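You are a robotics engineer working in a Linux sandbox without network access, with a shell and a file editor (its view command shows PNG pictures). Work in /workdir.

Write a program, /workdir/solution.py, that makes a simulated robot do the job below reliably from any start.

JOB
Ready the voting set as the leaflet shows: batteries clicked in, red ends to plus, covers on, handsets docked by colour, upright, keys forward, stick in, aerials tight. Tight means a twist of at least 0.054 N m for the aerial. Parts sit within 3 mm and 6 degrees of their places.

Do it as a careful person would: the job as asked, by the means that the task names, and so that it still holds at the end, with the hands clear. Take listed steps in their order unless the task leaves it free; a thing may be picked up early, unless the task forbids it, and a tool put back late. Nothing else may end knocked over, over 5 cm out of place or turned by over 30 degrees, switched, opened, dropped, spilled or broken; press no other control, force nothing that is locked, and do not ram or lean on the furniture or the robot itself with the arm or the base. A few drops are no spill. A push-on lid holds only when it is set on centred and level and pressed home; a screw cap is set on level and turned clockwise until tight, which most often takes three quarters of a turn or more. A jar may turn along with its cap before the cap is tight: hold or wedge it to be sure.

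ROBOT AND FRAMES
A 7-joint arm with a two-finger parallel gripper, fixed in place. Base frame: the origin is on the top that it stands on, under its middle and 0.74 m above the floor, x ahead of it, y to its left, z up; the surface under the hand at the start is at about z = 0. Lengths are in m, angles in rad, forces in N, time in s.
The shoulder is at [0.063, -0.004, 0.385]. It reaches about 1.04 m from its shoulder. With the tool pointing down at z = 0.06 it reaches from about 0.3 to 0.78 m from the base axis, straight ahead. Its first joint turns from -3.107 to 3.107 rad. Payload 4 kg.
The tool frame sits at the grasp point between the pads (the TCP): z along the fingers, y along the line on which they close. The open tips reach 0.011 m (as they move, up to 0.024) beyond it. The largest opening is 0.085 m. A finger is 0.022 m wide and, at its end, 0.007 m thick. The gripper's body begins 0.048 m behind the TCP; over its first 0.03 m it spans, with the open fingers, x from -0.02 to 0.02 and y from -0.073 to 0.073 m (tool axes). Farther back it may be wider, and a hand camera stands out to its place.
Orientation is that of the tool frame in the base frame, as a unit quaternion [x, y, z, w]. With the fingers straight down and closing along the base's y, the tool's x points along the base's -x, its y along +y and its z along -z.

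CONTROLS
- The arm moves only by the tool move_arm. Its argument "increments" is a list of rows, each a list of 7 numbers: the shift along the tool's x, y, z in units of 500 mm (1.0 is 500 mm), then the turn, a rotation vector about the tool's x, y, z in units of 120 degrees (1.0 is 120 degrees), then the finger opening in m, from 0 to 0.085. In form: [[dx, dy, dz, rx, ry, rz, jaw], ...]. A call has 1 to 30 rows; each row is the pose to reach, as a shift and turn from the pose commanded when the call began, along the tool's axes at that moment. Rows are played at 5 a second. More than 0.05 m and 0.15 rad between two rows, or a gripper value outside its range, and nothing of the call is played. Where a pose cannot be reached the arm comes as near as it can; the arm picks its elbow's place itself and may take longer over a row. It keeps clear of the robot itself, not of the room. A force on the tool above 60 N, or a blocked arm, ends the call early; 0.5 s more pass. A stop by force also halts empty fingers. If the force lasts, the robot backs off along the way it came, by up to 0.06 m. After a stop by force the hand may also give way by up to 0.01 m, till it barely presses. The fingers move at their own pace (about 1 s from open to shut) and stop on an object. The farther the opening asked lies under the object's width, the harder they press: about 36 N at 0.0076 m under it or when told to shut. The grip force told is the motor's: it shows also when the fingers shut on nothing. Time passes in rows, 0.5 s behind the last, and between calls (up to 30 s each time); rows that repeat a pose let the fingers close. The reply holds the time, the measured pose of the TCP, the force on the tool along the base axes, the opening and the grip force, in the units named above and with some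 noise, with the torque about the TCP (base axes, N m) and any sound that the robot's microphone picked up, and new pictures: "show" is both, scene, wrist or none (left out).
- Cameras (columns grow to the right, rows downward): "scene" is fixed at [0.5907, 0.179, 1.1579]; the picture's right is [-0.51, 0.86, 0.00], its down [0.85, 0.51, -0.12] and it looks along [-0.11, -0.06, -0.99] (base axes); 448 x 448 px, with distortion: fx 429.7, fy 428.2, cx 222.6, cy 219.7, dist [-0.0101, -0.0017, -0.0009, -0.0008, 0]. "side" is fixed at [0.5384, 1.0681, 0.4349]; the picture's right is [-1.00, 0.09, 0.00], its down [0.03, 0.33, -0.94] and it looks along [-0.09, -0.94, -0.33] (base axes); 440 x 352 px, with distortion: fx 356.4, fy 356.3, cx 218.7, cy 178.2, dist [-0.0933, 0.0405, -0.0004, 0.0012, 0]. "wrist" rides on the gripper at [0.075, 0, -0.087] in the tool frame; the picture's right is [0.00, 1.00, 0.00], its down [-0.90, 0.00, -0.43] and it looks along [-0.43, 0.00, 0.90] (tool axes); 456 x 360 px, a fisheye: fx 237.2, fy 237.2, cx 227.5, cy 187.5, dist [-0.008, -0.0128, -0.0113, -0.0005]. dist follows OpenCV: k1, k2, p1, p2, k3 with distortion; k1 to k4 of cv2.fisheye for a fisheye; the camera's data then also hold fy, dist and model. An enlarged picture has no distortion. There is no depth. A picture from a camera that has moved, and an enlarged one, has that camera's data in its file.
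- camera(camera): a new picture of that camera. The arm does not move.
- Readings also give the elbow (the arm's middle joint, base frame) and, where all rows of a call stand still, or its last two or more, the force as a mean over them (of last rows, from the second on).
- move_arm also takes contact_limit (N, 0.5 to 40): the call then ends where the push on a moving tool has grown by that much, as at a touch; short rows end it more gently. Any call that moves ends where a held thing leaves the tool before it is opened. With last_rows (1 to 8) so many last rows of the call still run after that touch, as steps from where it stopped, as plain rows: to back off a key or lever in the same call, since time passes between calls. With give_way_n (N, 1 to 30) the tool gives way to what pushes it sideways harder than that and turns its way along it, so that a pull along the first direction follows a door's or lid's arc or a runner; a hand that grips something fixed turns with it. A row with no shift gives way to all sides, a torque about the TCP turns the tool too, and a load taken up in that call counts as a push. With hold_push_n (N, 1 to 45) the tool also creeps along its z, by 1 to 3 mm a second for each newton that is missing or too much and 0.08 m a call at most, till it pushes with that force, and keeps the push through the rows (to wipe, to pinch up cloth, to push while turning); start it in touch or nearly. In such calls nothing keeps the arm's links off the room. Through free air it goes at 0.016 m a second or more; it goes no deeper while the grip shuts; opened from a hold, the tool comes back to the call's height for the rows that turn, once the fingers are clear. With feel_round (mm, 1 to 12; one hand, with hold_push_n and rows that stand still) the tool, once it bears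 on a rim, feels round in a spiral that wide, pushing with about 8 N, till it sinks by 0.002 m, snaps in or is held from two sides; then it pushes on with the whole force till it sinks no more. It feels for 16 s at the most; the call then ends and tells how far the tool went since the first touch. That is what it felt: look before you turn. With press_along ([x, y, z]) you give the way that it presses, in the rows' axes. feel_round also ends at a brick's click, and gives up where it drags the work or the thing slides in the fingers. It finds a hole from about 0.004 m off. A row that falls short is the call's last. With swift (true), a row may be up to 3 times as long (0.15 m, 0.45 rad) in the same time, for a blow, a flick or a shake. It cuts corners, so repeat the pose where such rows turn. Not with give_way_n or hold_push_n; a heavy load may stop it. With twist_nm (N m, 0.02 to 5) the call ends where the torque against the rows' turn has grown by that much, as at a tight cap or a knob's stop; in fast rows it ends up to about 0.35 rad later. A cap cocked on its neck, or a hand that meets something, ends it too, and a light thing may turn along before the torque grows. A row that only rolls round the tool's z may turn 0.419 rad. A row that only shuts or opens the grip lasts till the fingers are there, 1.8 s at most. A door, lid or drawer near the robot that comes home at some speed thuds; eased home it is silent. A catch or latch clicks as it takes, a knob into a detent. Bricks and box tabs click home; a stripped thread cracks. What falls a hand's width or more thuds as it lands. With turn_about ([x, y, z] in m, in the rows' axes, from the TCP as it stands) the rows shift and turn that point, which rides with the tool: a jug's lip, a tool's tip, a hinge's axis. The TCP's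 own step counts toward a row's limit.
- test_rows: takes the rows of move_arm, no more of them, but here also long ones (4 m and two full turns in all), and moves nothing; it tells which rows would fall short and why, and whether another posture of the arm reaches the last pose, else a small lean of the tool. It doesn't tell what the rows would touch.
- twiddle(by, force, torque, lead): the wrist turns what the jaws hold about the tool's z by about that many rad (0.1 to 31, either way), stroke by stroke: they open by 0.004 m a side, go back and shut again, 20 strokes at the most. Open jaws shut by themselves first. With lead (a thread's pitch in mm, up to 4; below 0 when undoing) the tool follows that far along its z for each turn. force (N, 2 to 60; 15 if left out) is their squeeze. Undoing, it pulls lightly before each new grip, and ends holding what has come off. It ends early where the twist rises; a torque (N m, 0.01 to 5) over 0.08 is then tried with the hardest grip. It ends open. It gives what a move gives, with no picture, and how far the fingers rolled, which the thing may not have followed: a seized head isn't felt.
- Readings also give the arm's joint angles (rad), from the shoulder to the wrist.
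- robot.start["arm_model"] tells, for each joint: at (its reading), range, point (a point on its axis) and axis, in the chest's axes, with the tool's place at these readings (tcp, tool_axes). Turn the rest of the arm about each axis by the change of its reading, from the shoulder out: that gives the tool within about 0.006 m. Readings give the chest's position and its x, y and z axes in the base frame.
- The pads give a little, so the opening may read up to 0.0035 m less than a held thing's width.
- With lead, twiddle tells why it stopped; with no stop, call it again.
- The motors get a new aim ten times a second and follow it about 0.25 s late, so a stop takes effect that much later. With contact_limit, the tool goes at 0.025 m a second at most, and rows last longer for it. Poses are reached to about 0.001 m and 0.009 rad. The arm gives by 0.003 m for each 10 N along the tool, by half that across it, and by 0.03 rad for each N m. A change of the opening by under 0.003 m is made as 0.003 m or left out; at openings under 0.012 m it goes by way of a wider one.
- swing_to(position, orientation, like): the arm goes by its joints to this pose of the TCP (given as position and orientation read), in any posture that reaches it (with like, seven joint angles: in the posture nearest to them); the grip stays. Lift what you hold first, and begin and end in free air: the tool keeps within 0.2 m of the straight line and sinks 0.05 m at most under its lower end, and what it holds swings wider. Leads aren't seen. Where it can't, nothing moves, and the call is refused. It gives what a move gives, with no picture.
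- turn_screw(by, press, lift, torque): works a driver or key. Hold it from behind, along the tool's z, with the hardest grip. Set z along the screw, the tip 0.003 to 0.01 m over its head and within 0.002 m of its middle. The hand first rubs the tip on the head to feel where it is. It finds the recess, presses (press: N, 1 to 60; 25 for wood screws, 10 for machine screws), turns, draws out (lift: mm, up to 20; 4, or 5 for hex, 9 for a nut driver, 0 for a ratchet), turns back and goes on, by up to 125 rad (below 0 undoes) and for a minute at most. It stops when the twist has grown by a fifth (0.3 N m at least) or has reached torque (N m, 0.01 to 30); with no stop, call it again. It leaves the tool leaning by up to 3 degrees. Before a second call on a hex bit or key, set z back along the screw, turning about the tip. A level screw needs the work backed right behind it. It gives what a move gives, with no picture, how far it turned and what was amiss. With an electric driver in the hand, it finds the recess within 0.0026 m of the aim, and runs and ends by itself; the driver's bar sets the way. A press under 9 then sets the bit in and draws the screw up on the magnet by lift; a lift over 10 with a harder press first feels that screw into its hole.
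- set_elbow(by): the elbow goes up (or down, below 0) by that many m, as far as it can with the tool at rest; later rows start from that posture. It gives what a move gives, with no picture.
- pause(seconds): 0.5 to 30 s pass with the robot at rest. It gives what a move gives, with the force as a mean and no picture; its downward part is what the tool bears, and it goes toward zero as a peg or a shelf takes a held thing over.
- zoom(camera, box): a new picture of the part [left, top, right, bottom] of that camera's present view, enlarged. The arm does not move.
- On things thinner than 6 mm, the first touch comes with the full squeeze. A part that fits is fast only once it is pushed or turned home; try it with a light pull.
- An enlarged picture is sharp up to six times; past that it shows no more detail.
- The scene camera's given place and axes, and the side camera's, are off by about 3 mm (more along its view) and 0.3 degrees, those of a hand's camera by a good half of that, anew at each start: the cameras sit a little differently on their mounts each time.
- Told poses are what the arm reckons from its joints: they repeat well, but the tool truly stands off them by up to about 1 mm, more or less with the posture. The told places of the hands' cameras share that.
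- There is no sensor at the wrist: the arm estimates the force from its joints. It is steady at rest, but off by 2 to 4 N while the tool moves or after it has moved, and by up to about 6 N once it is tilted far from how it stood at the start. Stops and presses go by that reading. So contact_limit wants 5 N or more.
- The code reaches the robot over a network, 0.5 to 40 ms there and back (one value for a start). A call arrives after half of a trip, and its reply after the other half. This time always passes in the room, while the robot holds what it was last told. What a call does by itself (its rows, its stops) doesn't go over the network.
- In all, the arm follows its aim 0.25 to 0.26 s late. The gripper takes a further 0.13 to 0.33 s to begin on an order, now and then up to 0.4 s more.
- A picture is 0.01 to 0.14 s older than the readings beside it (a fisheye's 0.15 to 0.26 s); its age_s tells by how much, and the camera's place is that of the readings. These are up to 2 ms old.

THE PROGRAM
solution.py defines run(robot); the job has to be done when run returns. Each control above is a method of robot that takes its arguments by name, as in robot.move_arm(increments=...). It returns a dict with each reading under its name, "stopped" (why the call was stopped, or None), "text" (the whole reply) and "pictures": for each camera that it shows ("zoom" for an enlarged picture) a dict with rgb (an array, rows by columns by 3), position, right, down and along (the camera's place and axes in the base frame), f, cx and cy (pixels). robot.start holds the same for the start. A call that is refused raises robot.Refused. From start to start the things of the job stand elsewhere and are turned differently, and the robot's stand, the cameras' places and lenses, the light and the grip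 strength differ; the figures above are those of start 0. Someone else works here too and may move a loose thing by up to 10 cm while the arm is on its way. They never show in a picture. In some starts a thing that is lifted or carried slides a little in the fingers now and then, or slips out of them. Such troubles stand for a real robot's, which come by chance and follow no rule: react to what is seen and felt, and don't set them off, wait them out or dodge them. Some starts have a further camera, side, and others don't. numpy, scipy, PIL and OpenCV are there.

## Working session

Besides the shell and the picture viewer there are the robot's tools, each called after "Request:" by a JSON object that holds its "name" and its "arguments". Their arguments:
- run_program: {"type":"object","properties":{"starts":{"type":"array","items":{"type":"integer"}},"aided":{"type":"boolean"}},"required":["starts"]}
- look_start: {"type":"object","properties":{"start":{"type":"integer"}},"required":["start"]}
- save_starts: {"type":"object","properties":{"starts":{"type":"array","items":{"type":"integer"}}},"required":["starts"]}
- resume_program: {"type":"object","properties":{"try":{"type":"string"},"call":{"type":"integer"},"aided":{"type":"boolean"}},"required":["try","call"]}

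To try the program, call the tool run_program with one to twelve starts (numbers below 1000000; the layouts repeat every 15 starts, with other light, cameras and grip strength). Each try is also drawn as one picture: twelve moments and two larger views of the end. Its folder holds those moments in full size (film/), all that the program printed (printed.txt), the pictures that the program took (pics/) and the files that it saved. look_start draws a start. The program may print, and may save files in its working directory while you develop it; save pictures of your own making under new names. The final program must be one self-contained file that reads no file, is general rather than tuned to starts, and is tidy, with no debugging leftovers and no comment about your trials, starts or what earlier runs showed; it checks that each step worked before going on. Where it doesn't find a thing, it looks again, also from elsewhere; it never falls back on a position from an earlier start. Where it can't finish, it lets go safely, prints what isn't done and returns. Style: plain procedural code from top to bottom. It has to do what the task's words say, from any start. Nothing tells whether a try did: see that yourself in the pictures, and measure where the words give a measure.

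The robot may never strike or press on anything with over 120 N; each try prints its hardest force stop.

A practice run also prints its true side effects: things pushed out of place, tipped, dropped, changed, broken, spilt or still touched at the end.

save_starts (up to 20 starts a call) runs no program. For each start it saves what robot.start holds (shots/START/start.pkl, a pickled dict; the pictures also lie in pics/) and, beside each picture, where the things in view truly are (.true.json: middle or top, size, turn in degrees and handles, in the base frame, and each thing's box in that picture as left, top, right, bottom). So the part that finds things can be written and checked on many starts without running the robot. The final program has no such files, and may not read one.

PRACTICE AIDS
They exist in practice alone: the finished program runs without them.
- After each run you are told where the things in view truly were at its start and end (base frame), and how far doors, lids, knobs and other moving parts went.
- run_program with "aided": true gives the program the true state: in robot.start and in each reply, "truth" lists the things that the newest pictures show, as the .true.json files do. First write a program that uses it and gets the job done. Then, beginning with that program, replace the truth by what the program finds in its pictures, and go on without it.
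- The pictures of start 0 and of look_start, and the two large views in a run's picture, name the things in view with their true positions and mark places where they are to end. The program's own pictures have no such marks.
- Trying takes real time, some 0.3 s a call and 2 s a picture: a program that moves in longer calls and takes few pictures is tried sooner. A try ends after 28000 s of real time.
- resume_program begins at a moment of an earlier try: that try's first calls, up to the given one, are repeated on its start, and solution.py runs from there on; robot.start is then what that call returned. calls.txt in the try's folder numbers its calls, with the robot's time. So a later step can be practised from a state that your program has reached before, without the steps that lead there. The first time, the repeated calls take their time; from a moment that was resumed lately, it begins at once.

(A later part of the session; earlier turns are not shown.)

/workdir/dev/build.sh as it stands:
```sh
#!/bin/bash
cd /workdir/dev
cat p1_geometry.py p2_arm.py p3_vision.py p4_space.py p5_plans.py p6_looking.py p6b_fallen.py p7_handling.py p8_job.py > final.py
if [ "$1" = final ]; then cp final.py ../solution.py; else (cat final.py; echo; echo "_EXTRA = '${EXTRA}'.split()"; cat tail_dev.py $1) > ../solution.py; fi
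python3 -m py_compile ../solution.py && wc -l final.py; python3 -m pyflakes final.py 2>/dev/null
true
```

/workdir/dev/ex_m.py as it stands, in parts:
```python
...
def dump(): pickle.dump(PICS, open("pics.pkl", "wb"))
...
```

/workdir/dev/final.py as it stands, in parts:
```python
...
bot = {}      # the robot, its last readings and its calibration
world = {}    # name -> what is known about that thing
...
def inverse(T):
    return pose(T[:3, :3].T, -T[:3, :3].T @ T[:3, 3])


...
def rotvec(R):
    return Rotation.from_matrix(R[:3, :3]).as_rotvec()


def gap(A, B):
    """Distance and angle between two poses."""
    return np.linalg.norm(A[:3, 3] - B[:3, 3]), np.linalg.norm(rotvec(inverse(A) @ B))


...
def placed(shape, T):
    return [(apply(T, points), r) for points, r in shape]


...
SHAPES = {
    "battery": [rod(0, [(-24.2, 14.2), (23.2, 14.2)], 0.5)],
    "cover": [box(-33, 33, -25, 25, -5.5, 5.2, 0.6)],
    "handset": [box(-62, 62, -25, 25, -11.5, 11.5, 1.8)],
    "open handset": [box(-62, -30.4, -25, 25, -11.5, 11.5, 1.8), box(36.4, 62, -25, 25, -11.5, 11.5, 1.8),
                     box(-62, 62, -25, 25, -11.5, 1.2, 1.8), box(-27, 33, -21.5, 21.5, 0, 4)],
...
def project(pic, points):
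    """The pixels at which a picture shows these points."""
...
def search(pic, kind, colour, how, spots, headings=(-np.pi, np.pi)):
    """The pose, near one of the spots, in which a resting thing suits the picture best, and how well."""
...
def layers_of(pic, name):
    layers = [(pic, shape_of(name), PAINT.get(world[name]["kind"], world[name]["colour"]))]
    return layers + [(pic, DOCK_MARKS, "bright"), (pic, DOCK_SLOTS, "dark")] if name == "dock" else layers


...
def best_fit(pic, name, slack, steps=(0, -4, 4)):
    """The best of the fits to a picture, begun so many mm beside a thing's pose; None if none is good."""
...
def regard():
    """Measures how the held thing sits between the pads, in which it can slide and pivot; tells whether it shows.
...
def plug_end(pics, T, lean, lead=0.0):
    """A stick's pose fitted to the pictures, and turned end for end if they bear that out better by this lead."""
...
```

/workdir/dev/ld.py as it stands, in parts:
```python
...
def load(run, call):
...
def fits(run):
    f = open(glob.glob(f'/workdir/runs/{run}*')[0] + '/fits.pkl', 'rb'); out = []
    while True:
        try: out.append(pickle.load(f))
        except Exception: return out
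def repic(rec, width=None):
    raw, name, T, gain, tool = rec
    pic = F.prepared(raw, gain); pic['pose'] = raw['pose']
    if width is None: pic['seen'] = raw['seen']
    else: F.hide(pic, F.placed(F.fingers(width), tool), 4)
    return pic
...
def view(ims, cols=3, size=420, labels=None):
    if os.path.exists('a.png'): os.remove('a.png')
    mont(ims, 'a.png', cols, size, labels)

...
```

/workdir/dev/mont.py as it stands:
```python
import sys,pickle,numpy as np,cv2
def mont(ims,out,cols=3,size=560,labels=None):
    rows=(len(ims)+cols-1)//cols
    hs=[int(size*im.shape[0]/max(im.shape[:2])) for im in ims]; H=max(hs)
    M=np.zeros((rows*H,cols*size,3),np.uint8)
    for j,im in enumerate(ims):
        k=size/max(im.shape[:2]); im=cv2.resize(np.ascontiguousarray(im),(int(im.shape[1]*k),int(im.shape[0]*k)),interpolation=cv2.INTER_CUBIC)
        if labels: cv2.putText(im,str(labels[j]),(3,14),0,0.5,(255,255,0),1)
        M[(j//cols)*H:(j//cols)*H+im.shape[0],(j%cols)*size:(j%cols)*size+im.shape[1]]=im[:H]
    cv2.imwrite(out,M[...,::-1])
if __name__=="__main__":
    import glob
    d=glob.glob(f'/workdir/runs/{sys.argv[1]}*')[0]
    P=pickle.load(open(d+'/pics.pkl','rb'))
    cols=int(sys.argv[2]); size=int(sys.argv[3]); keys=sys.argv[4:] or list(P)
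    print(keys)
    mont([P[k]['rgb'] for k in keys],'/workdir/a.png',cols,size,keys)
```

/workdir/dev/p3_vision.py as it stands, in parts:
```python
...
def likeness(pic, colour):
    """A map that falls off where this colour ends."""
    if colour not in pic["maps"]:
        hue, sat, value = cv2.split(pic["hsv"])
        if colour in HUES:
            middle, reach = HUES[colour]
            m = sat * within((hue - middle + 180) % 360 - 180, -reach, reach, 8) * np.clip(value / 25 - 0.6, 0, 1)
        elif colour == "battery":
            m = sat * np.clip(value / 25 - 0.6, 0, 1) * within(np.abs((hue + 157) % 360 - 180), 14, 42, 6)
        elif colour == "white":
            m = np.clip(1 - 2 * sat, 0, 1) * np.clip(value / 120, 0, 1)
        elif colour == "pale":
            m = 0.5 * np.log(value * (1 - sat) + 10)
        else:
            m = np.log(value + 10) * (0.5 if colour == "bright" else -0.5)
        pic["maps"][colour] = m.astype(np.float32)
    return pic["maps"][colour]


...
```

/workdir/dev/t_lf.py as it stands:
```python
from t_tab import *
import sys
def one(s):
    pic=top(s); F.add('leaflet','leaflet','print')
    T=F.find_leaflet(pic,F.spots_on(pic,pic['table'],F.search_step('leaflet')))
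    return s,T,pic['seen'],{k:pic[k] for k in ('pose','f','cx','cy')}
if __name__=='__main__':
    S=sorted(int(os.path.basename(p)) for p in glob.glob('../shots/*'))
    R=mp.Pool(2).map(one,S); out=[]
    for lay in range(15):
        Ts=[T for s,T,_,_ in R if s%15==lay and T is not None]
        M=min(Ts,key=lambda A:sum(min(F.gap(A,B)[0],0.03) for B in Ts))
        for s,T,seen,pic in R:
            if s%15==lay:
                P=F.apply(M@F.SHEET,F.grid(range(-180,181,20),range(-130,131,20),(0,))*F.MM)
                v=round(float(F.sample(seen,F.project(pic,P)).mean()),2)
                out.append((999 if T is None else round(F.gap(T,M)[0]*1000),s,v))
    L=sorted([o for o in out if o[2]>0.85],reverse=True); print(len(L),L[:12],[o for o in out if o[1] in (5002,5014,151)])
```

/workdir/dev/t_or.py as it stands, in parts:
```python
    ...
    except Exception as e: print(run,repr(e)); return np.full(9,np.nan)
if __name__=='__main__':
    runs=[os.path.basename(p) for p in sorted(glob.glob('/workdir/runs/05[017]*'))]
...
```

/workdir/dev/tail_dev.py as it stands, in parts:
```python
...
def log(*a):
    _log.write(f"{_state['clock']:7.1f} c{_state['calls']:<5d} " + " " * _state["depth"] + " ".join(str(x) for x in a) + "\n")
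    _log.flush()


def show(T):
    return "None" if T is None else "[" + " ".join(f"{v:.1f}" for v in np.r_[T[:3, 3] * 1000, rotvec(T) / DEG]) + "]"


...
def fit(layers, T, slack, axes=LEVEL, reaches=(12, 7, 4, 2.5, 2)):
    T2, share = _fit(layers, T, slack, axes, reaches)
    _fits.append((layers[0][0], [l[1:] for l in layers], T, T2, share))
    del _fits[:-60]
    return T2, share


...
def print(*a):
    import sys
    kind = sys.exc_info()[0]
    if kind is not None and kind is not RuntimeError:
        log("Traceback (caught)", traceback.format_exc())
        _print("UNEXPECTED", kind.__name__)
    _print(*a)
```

View /workdir/dev/a.png

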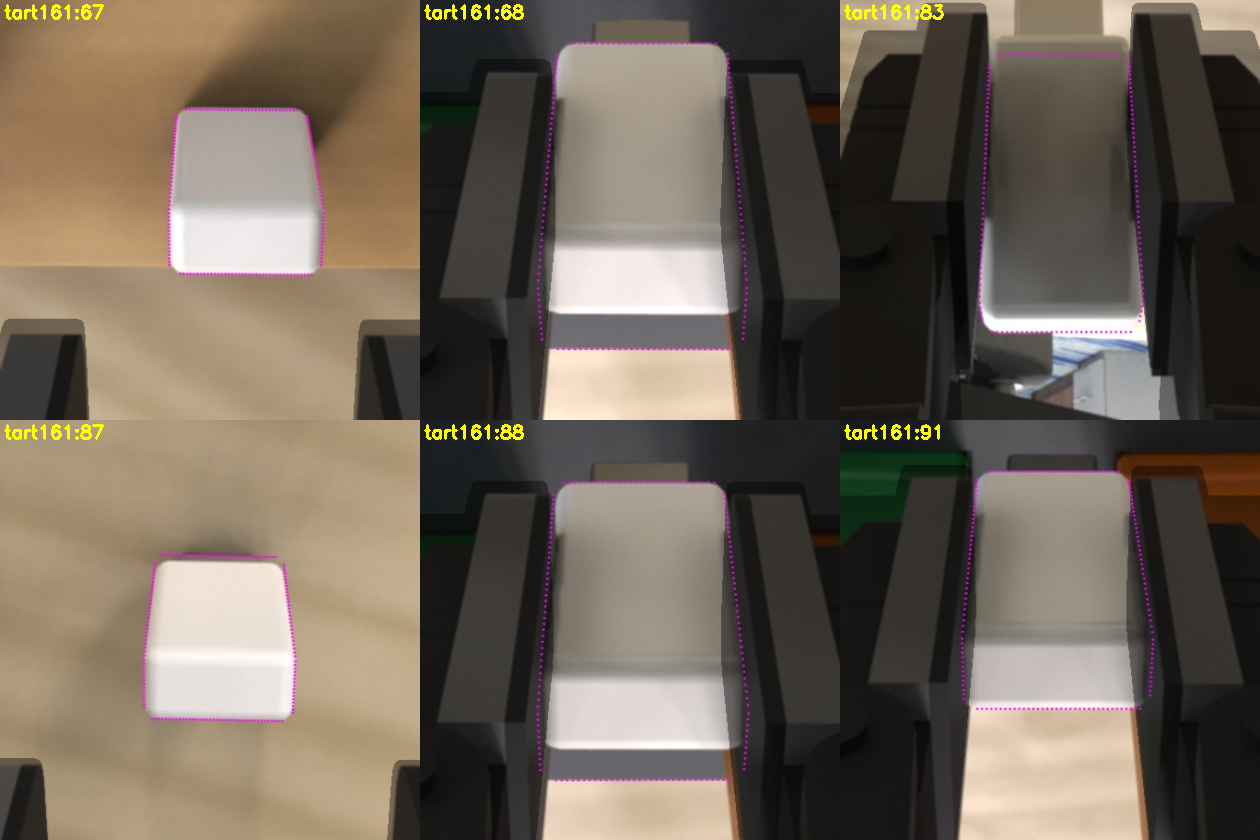

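```bash
cd /workdir/dev; cat > t_sw.py <<'E'
import os; os.environ['OMP_NUM_THREADS']='1'; os.environ['OPENBLAS_NUM_THREADS']='1'
from ld import *
import multiprocessing as mp, re
cv2.setNumThreads(1)
def collect(run):
    try:
        L=[l for l in open(f'/workdir/runs/{run}/log.txt') if re.search(r' (regard|locate|calibrate) f\d',l)]
        R=fits(run)
    except Exception: return []
    if len(L)!=len(R): return []
    return [(run,l.split()[2],l.split()[3],int(l.split()[1][1:]),r) for l,r in zip(L,R) if r[1]=='stick']
if __name__=='__main__':
    runs=[os.path.basename(p) for p in sorted(glob.glob('/workdir/runs/04[4-9]*')+glob.glob('/workdir/runs/05*'))]
    A=[x for r in mp.Pool(2).map(collect,runs) for x in r]; pickle.dump(A,open('/tmp/sticks.pkl','wb'))
    print(len(A),sum(a[1]=='regard' for a in A))
E
time python3 t_sw.py; cat > t_sw2.py <<'E'
from t_sw import *
A=pickle.load(open('/tmp/sticks.pkl','rb'))
def white(pic,k):
    hue,sat,value=cv2.split(pic['hsv'])
    base=np.clip(1-2*sat,0,1)
    m=[base*np.clip(value/120,0,1), base*np.clip(value/120,0,1)+0.2*np.log(value+10), base*np.clip(value/120,0,1)+0.35*np.log(value+10), base*np.sqrt(value/180)][k]
    pic['maps']['white']=m.astype(np.float32)
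def one(i):
    run,what,f,call,rec=A[i]
    if what!='regard': return None
    out=[]
    for k in range(4):
        load(run,call); pic=repic(rec); white(pic,k); T0,tool=rec[2],rec[4]
        F.bot.update(holds='stick',tool=tool,held=F.inverse(tool)@T0); F.world['stick']['pose']=T0
        F.close_up=lambda p:pic; F.shade=lambda p,n:p
        sh=[]; fit=F.fit
        def rec_fit(*a,**kw):
            r=fit(*a,**kw); sh.append(r[1]); return r
        F.fit=rec_fit; F.regard(); F.fit=fit
        out.append((F.world['stick']['pose'],sh[0],max(sh)))
    return out
if __name__=='__main__':
    R=mp.Pool(2).map(one,range(len(A))); pickle.dump(R,open('/tmp/sticks_r.pkl','wb'))
    for k in range(4):
        D=np.array([np.r_[(F.inverse(a[4][2])@r[k][0])[:3,3]*1000,F.rotvec(F.inverse(a[4][2])@r[k][0])[0]/F.DEG,r[k][1],r[k][2]] for a,r in zip(A,R) if r])
        print(k,len(D),'pivot>4:',np.sum(np.abs(D[:,3])>4),'y>2:',np.sum(np.abs(D[:,1])>2),'share',np.percentile(D[:,5],[5,25,50]).round(2),'mean',np.median(D,0).round(2))
E
time python3 t_sw2.py
```

```text
345 157
0 157 pivot>4: 14 y>2: 0 share [0.52 0.72 0.83] mean [-0.02  0.01 -0.29  0.    0.76  0.83]
1 157 pivot>4: 16 y>2: 0 share [0.51 0.71 0.82] mean [-0.04  0.01 -0.27  0.    0.76  0.82]
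2 157 pivot>4: 18 y>2: 1 share [0.51 0.71 0.82] mean [-0.04  0.01 -0.23 -0.    0.76  0.82]
3 157 pivot>4: 13 y>2: 0 share [0.51 0.68 0.8 ] mean [-0.02  0.01 -0.13  0.01  0.74  0.8 ]
real	0m23.606s
user	0m1.417s
sys	0m4.315s

real	0m56.177s
user	1m34.683s
sys	0m2.501s
```

```bash
cd /workdir/dev; cat > t_sw3.py <<'E'
from t_sw2 import *
R=pickle.load(open('/tmp/sticks_r.pkl','rb')); ims=[];lab=[]
for i,(a,r) in enumerate(zip(A,R)):
    if not r: continue
    piv=[F.rotvec(F.inverse(a[4][2])@x[0])[0]/F.DEG for x in r]
    if max(np.abs(piv))>4:
        print(i,a[0],a[2],np.round(piv).tolist(),[round(float(x[2]),2) for x in r])
        pic=repic(a[4]); im=np.clip(pic['image'],0,255).astype(np.uint8).copy()
        for k,c in ((0,(255,0,255)),(2,(0,255,0))):
            for P,_ in F.placed(F.SHAPES['stick'],r[k][0]): cv2.polylines(im,[cv2.convexHull(F.project(pic,P).astype(np.int32))],True,c,1)
        ims.append(im); lab.append(str(i))
view(ims,5,260,lab)
E
python3 t_sw3.py
```

```text
4 044_start11 f098 [0.0, 0.0, -6.0, 0.0] [0.69, 0.64, 0.67, 0.65]
25 044_start46 f102 [0.0, 0.0, -7.0, 0.0] [0.87, 0.78, 0.76, 0.87]
44 044_start57 f093 [6.0, 6.0, 6.0, 6.0] [0.75, 0.75, 0.75, 0.75]
45 044_start57 f096 [2.0, 6.0, 2.0, 6.0] [0.76, 0.75, 0.76, 0.77]
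46 044_start57 f102 [-5.0, -5.0, -5.0, -5.0] [0.76, 0.77, 0.77, 0.7]
50 044_start57 f115 [-6.0, -6.0, -6.0, -6.0] [0.77, 0.71, 0.71, 0.72]
51 044_start57 f121 [-6.0, -6.0, -6.0, -18.0] [0.81, 0.81, 0.83, 0.77]
52 044_start57 f125 [-12.0, -12.0, -12.0, -12.0] [0.76, 0.75, 0.76, 0.75]
62 045_start57 f014 [-0.0, -0.0, 6.0, -0.0] [0.71, 0.66, 0.66, 0.59]
67 045_start57 f025 [1.0, -5.0, -5.0, -6.0] [0.75, 0.71, 0.65, 0.65]
84 046_start104 f065 [6.0, 5.0, 6.0, 6.0] [0.95, 0.95, 0.96, 0.76]
95 046_start106 f070 [-7.0, 0.0, 0.0, 0.0] [0.82, 0.88, 0.9, 0.86]
158 048_start121 f064 [-5.0, -4.0, -4.0, -0.0] [0.73, 0.76, 0.82, 0.69]
167 049_start123 f076 [-5.0, -5.0, -5.0, -5.0] [0.86, 0.81, 0.88, 0.9]
201 049_start133 f073 [-1.0, 24.0, 24.0, -7.0] [0.74, 0.71, 0.71, 0.83]
205 049_start134 f061 [-0.0, -7.0, 20.0, -0.0] [0.88, 0.94, 0.91, 0.94]
232 050_start141 f062 [-0.0, -0.0, 4.0, -0.0] [0.77, 0.81, 0.83, 0.7]
240 050_start144 f063 [-0.0, -4.0, -4.0, -0.0] [0.76, 0.86, 0.87, 0.9]
242 050_start144 f069 [10.0, 10.0, 10.0, 10.0] [0.72, 0.85, 0.88, 0.86]
248 050_start146 f083 [-4.0, 15.0, -6.0, 0.0] [0.72, 0.7, 0.71, 0.69]
295 057_start5023 f075 [-5.0, -1.0, -1.0, -5.0] [0.78, 0.92, 0.95, 0.89]
309 059_start161 f068 [12.0, 1.0, 1.0, 1.0] [0.82, 0.89, 0.89, 0.86]
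315 059_start161 f088 [-7.0, 2.0, 2.0, 2.0] [0.8, 0.86, 0.87, 0.87]
316 059_start161 f091 [9.0, 9.0, 9.0, 9.0] [0.91, 0.96, 0.93, 0.89]
```

View /workdir/dev/a.png

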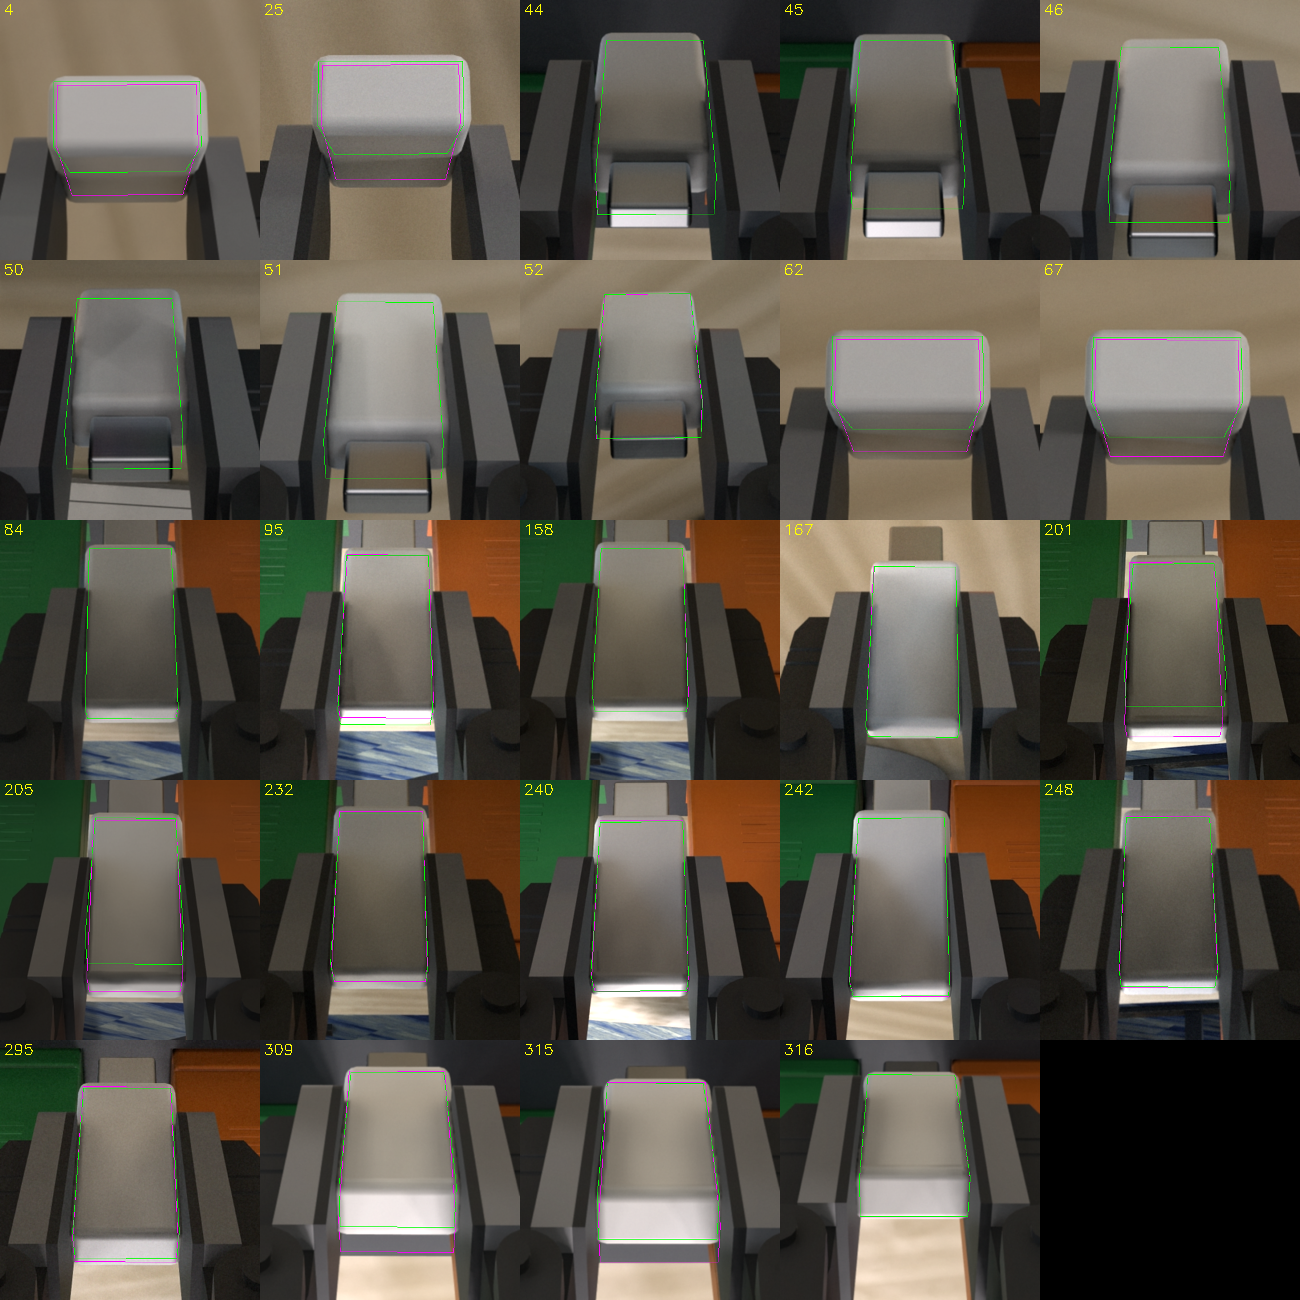

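```bash
cd /workdir/dev; cat > t_sw4.py <<'E'
from t_sw2 import *
def two(i):
    run,what,f,call,rec=A[i]
    if what!='locate': return None
    out=[]
    for k in (0,3):
        load(run,call); pic=repic(rec); white(pic,k); T0=rec[2]
        F.world['stick']['pose']=T0
        if F.world['stick']['on'] is None: F.world['stick']['pose']=F.plug_end([pic],T0,0,0.45)
        T=F.best_fit(pic,'stick',(0.004,0.004,0.0006,0,0,0.05))
        out.append((T,0 if T is None else F.fit(F.layers_of(pic,'stick'),T,[0]*6,reaches=(2,))[1]))
    return out
if __name__=='__main__':
    R=mp.Pool(2).map(two,range(len(A))); ims=[];lab=[]
    print(np.percentile([[x[1] for x in r] for r in R if r],[0,5,25,50],axis=0).round(2))
    for i,(a,r) in enumerate(zip(A,R)):
        if not r: continue
        if r[0][0] is None and r[1][0] is None: continue
        if r[0][0] is None or r[1][0] is None or F.gap(r[0][0],r[1][0])[0]>0.0008 or F.gap(r[0][0],r[1][0])[1]>0.05:
            print(i,a[0],a[2],[show(x[0]) for x in r],[round(float(x[1]),2) for x in r])
            pic=repic(a[4]); im=np.clip(pic['image'],0,255).astype(np.uint8).copy()
            for k,c in ((0,(255,0,255)),(1,(0,255,0))):
                for P,_ in F.placed(F.SHAPES['stick'],r[k][0]) if r[k][0] is not None else (): cv2.polylines(im,[cv2.convexHull(F.project(pic,P).astype(np.int32))],True,c,1)
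            ims.append(im); lab.append(str(i))
    view(ims,5,260,lab)
E
time python3 t_sw4.py
```

```text
[[0.   0.  ]
 [0.49 0.48]
 [0.66 0.67]
 [0.77 0.77]]
41 044_start57 f087 ['[374.3 -214.2 12.5 -67.0 -70.7 -67.0]', '[374.1 -211.3 10.8 -67.3 -70.5 -67.3]'] [0.86, 0.57]
48 044_start57 f110 ['[432.9 189.9 19.9 -91.1 155.3 -0.0]', '[432.1 190.2 22.2 -90.2 155.7 0.0]'] [0.67, 0.66]
64 045_start57 f022 ['[338.6 -508.8 2.3 88.2 20.9 20.9]', '[338.0 -507.4 2.5 88.2 20.9 20.9]'] [0.81, 0.87]
66 045_start57 f024 ['[330.9 -491.9 4.5 81.0 -46.6 -46.6]', '[331.7 -491.4 4.6 80.9 -46.7 -46.7]'] [0.78, 0.86]
69 045_start57 f031 ['[340.6 -512.6 2.5 87.8 23.4 23.4]', '[339.9 -511.2 2.6 87.8 23.4 23.4]'] [0.81, 0.86]
87 046_start104 f073 ['[588.5 39.8 4.4 80.9 46.9 46.9]', '[587.7 40.3 3.5 80.9 46.8 46.8]'] [0.91, 0.8]
94 046_start106 f069 ['[225.7 -262.9 35.6 0.0 0.0 -127.8]', '[223.4 -260.9 34.8 0.0 0.0 -128.5]'] [0.63, 0.69]
198 049_start132 f066 ['[279.8 -205.1 34.6 -0.0 -0.0 -152.0]', '[280.8 -206.7 35.6 0.0 -0.0 -151.9]'] [0.62, 0.57]
213 050_start136 f066 ['[224.7 -260.9 34.8 -0.0 0.0 50.2]', '[225.2 -261.4 35.1 -0.0 0.0 51.0]'] [0.75, 0.66]
real	0m31.264s
user	0m56.286s
sys	0m2.699s
```

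View /workdir/dev/a.png

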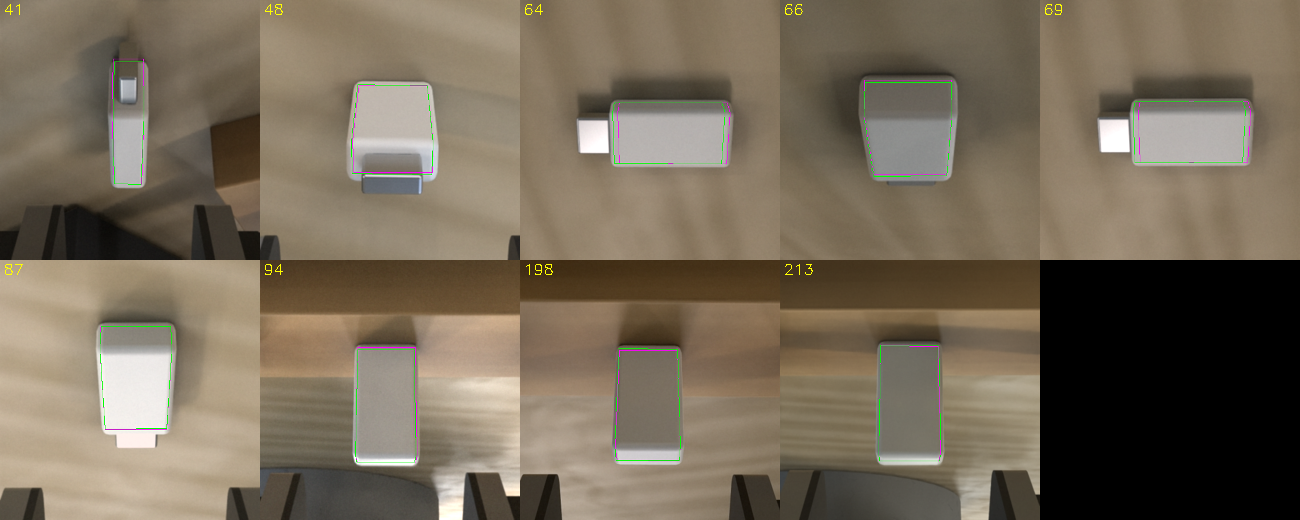

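```bash
cd /workdir/dev; cp p3_vision.py old1/p3_before_white.py; python3 - <<'E'
s=open('p3_vision.py').read()
old='m = np.clip(1 - 2 * sat, 0, 1) * np.clip(value / 120, 0, 1)'
assert old in s
open('p3_vision.py','w').write(s.replace(old,'m = np.clip(1 - 2 * sat, 0, 1) * np.sqrt(value / 180)'))
E
./build.sh; time timeout 570 python3 t_lf.py
```

```text
2556 final.py
81 [(18, 5094, 0.94), (14, 5084, 1.0), (13, 5098, 0.96), (13, 2, 0.98), (12, 1004, 1.0), (11, 5029, 0.98), (10, 5047, 1.0), (10, 5040, 1.0), (10, 5033, 1.0), (10, 5014, 1.0), (9, 5093, 1.0), (9, 5061, 1.0)] [(4, 151, 1.0), (10, 5014, 1.0), (6, 5002, 1.0)]
real	5m39.914s
user	9m54.589s
sys	0m7.944s
```

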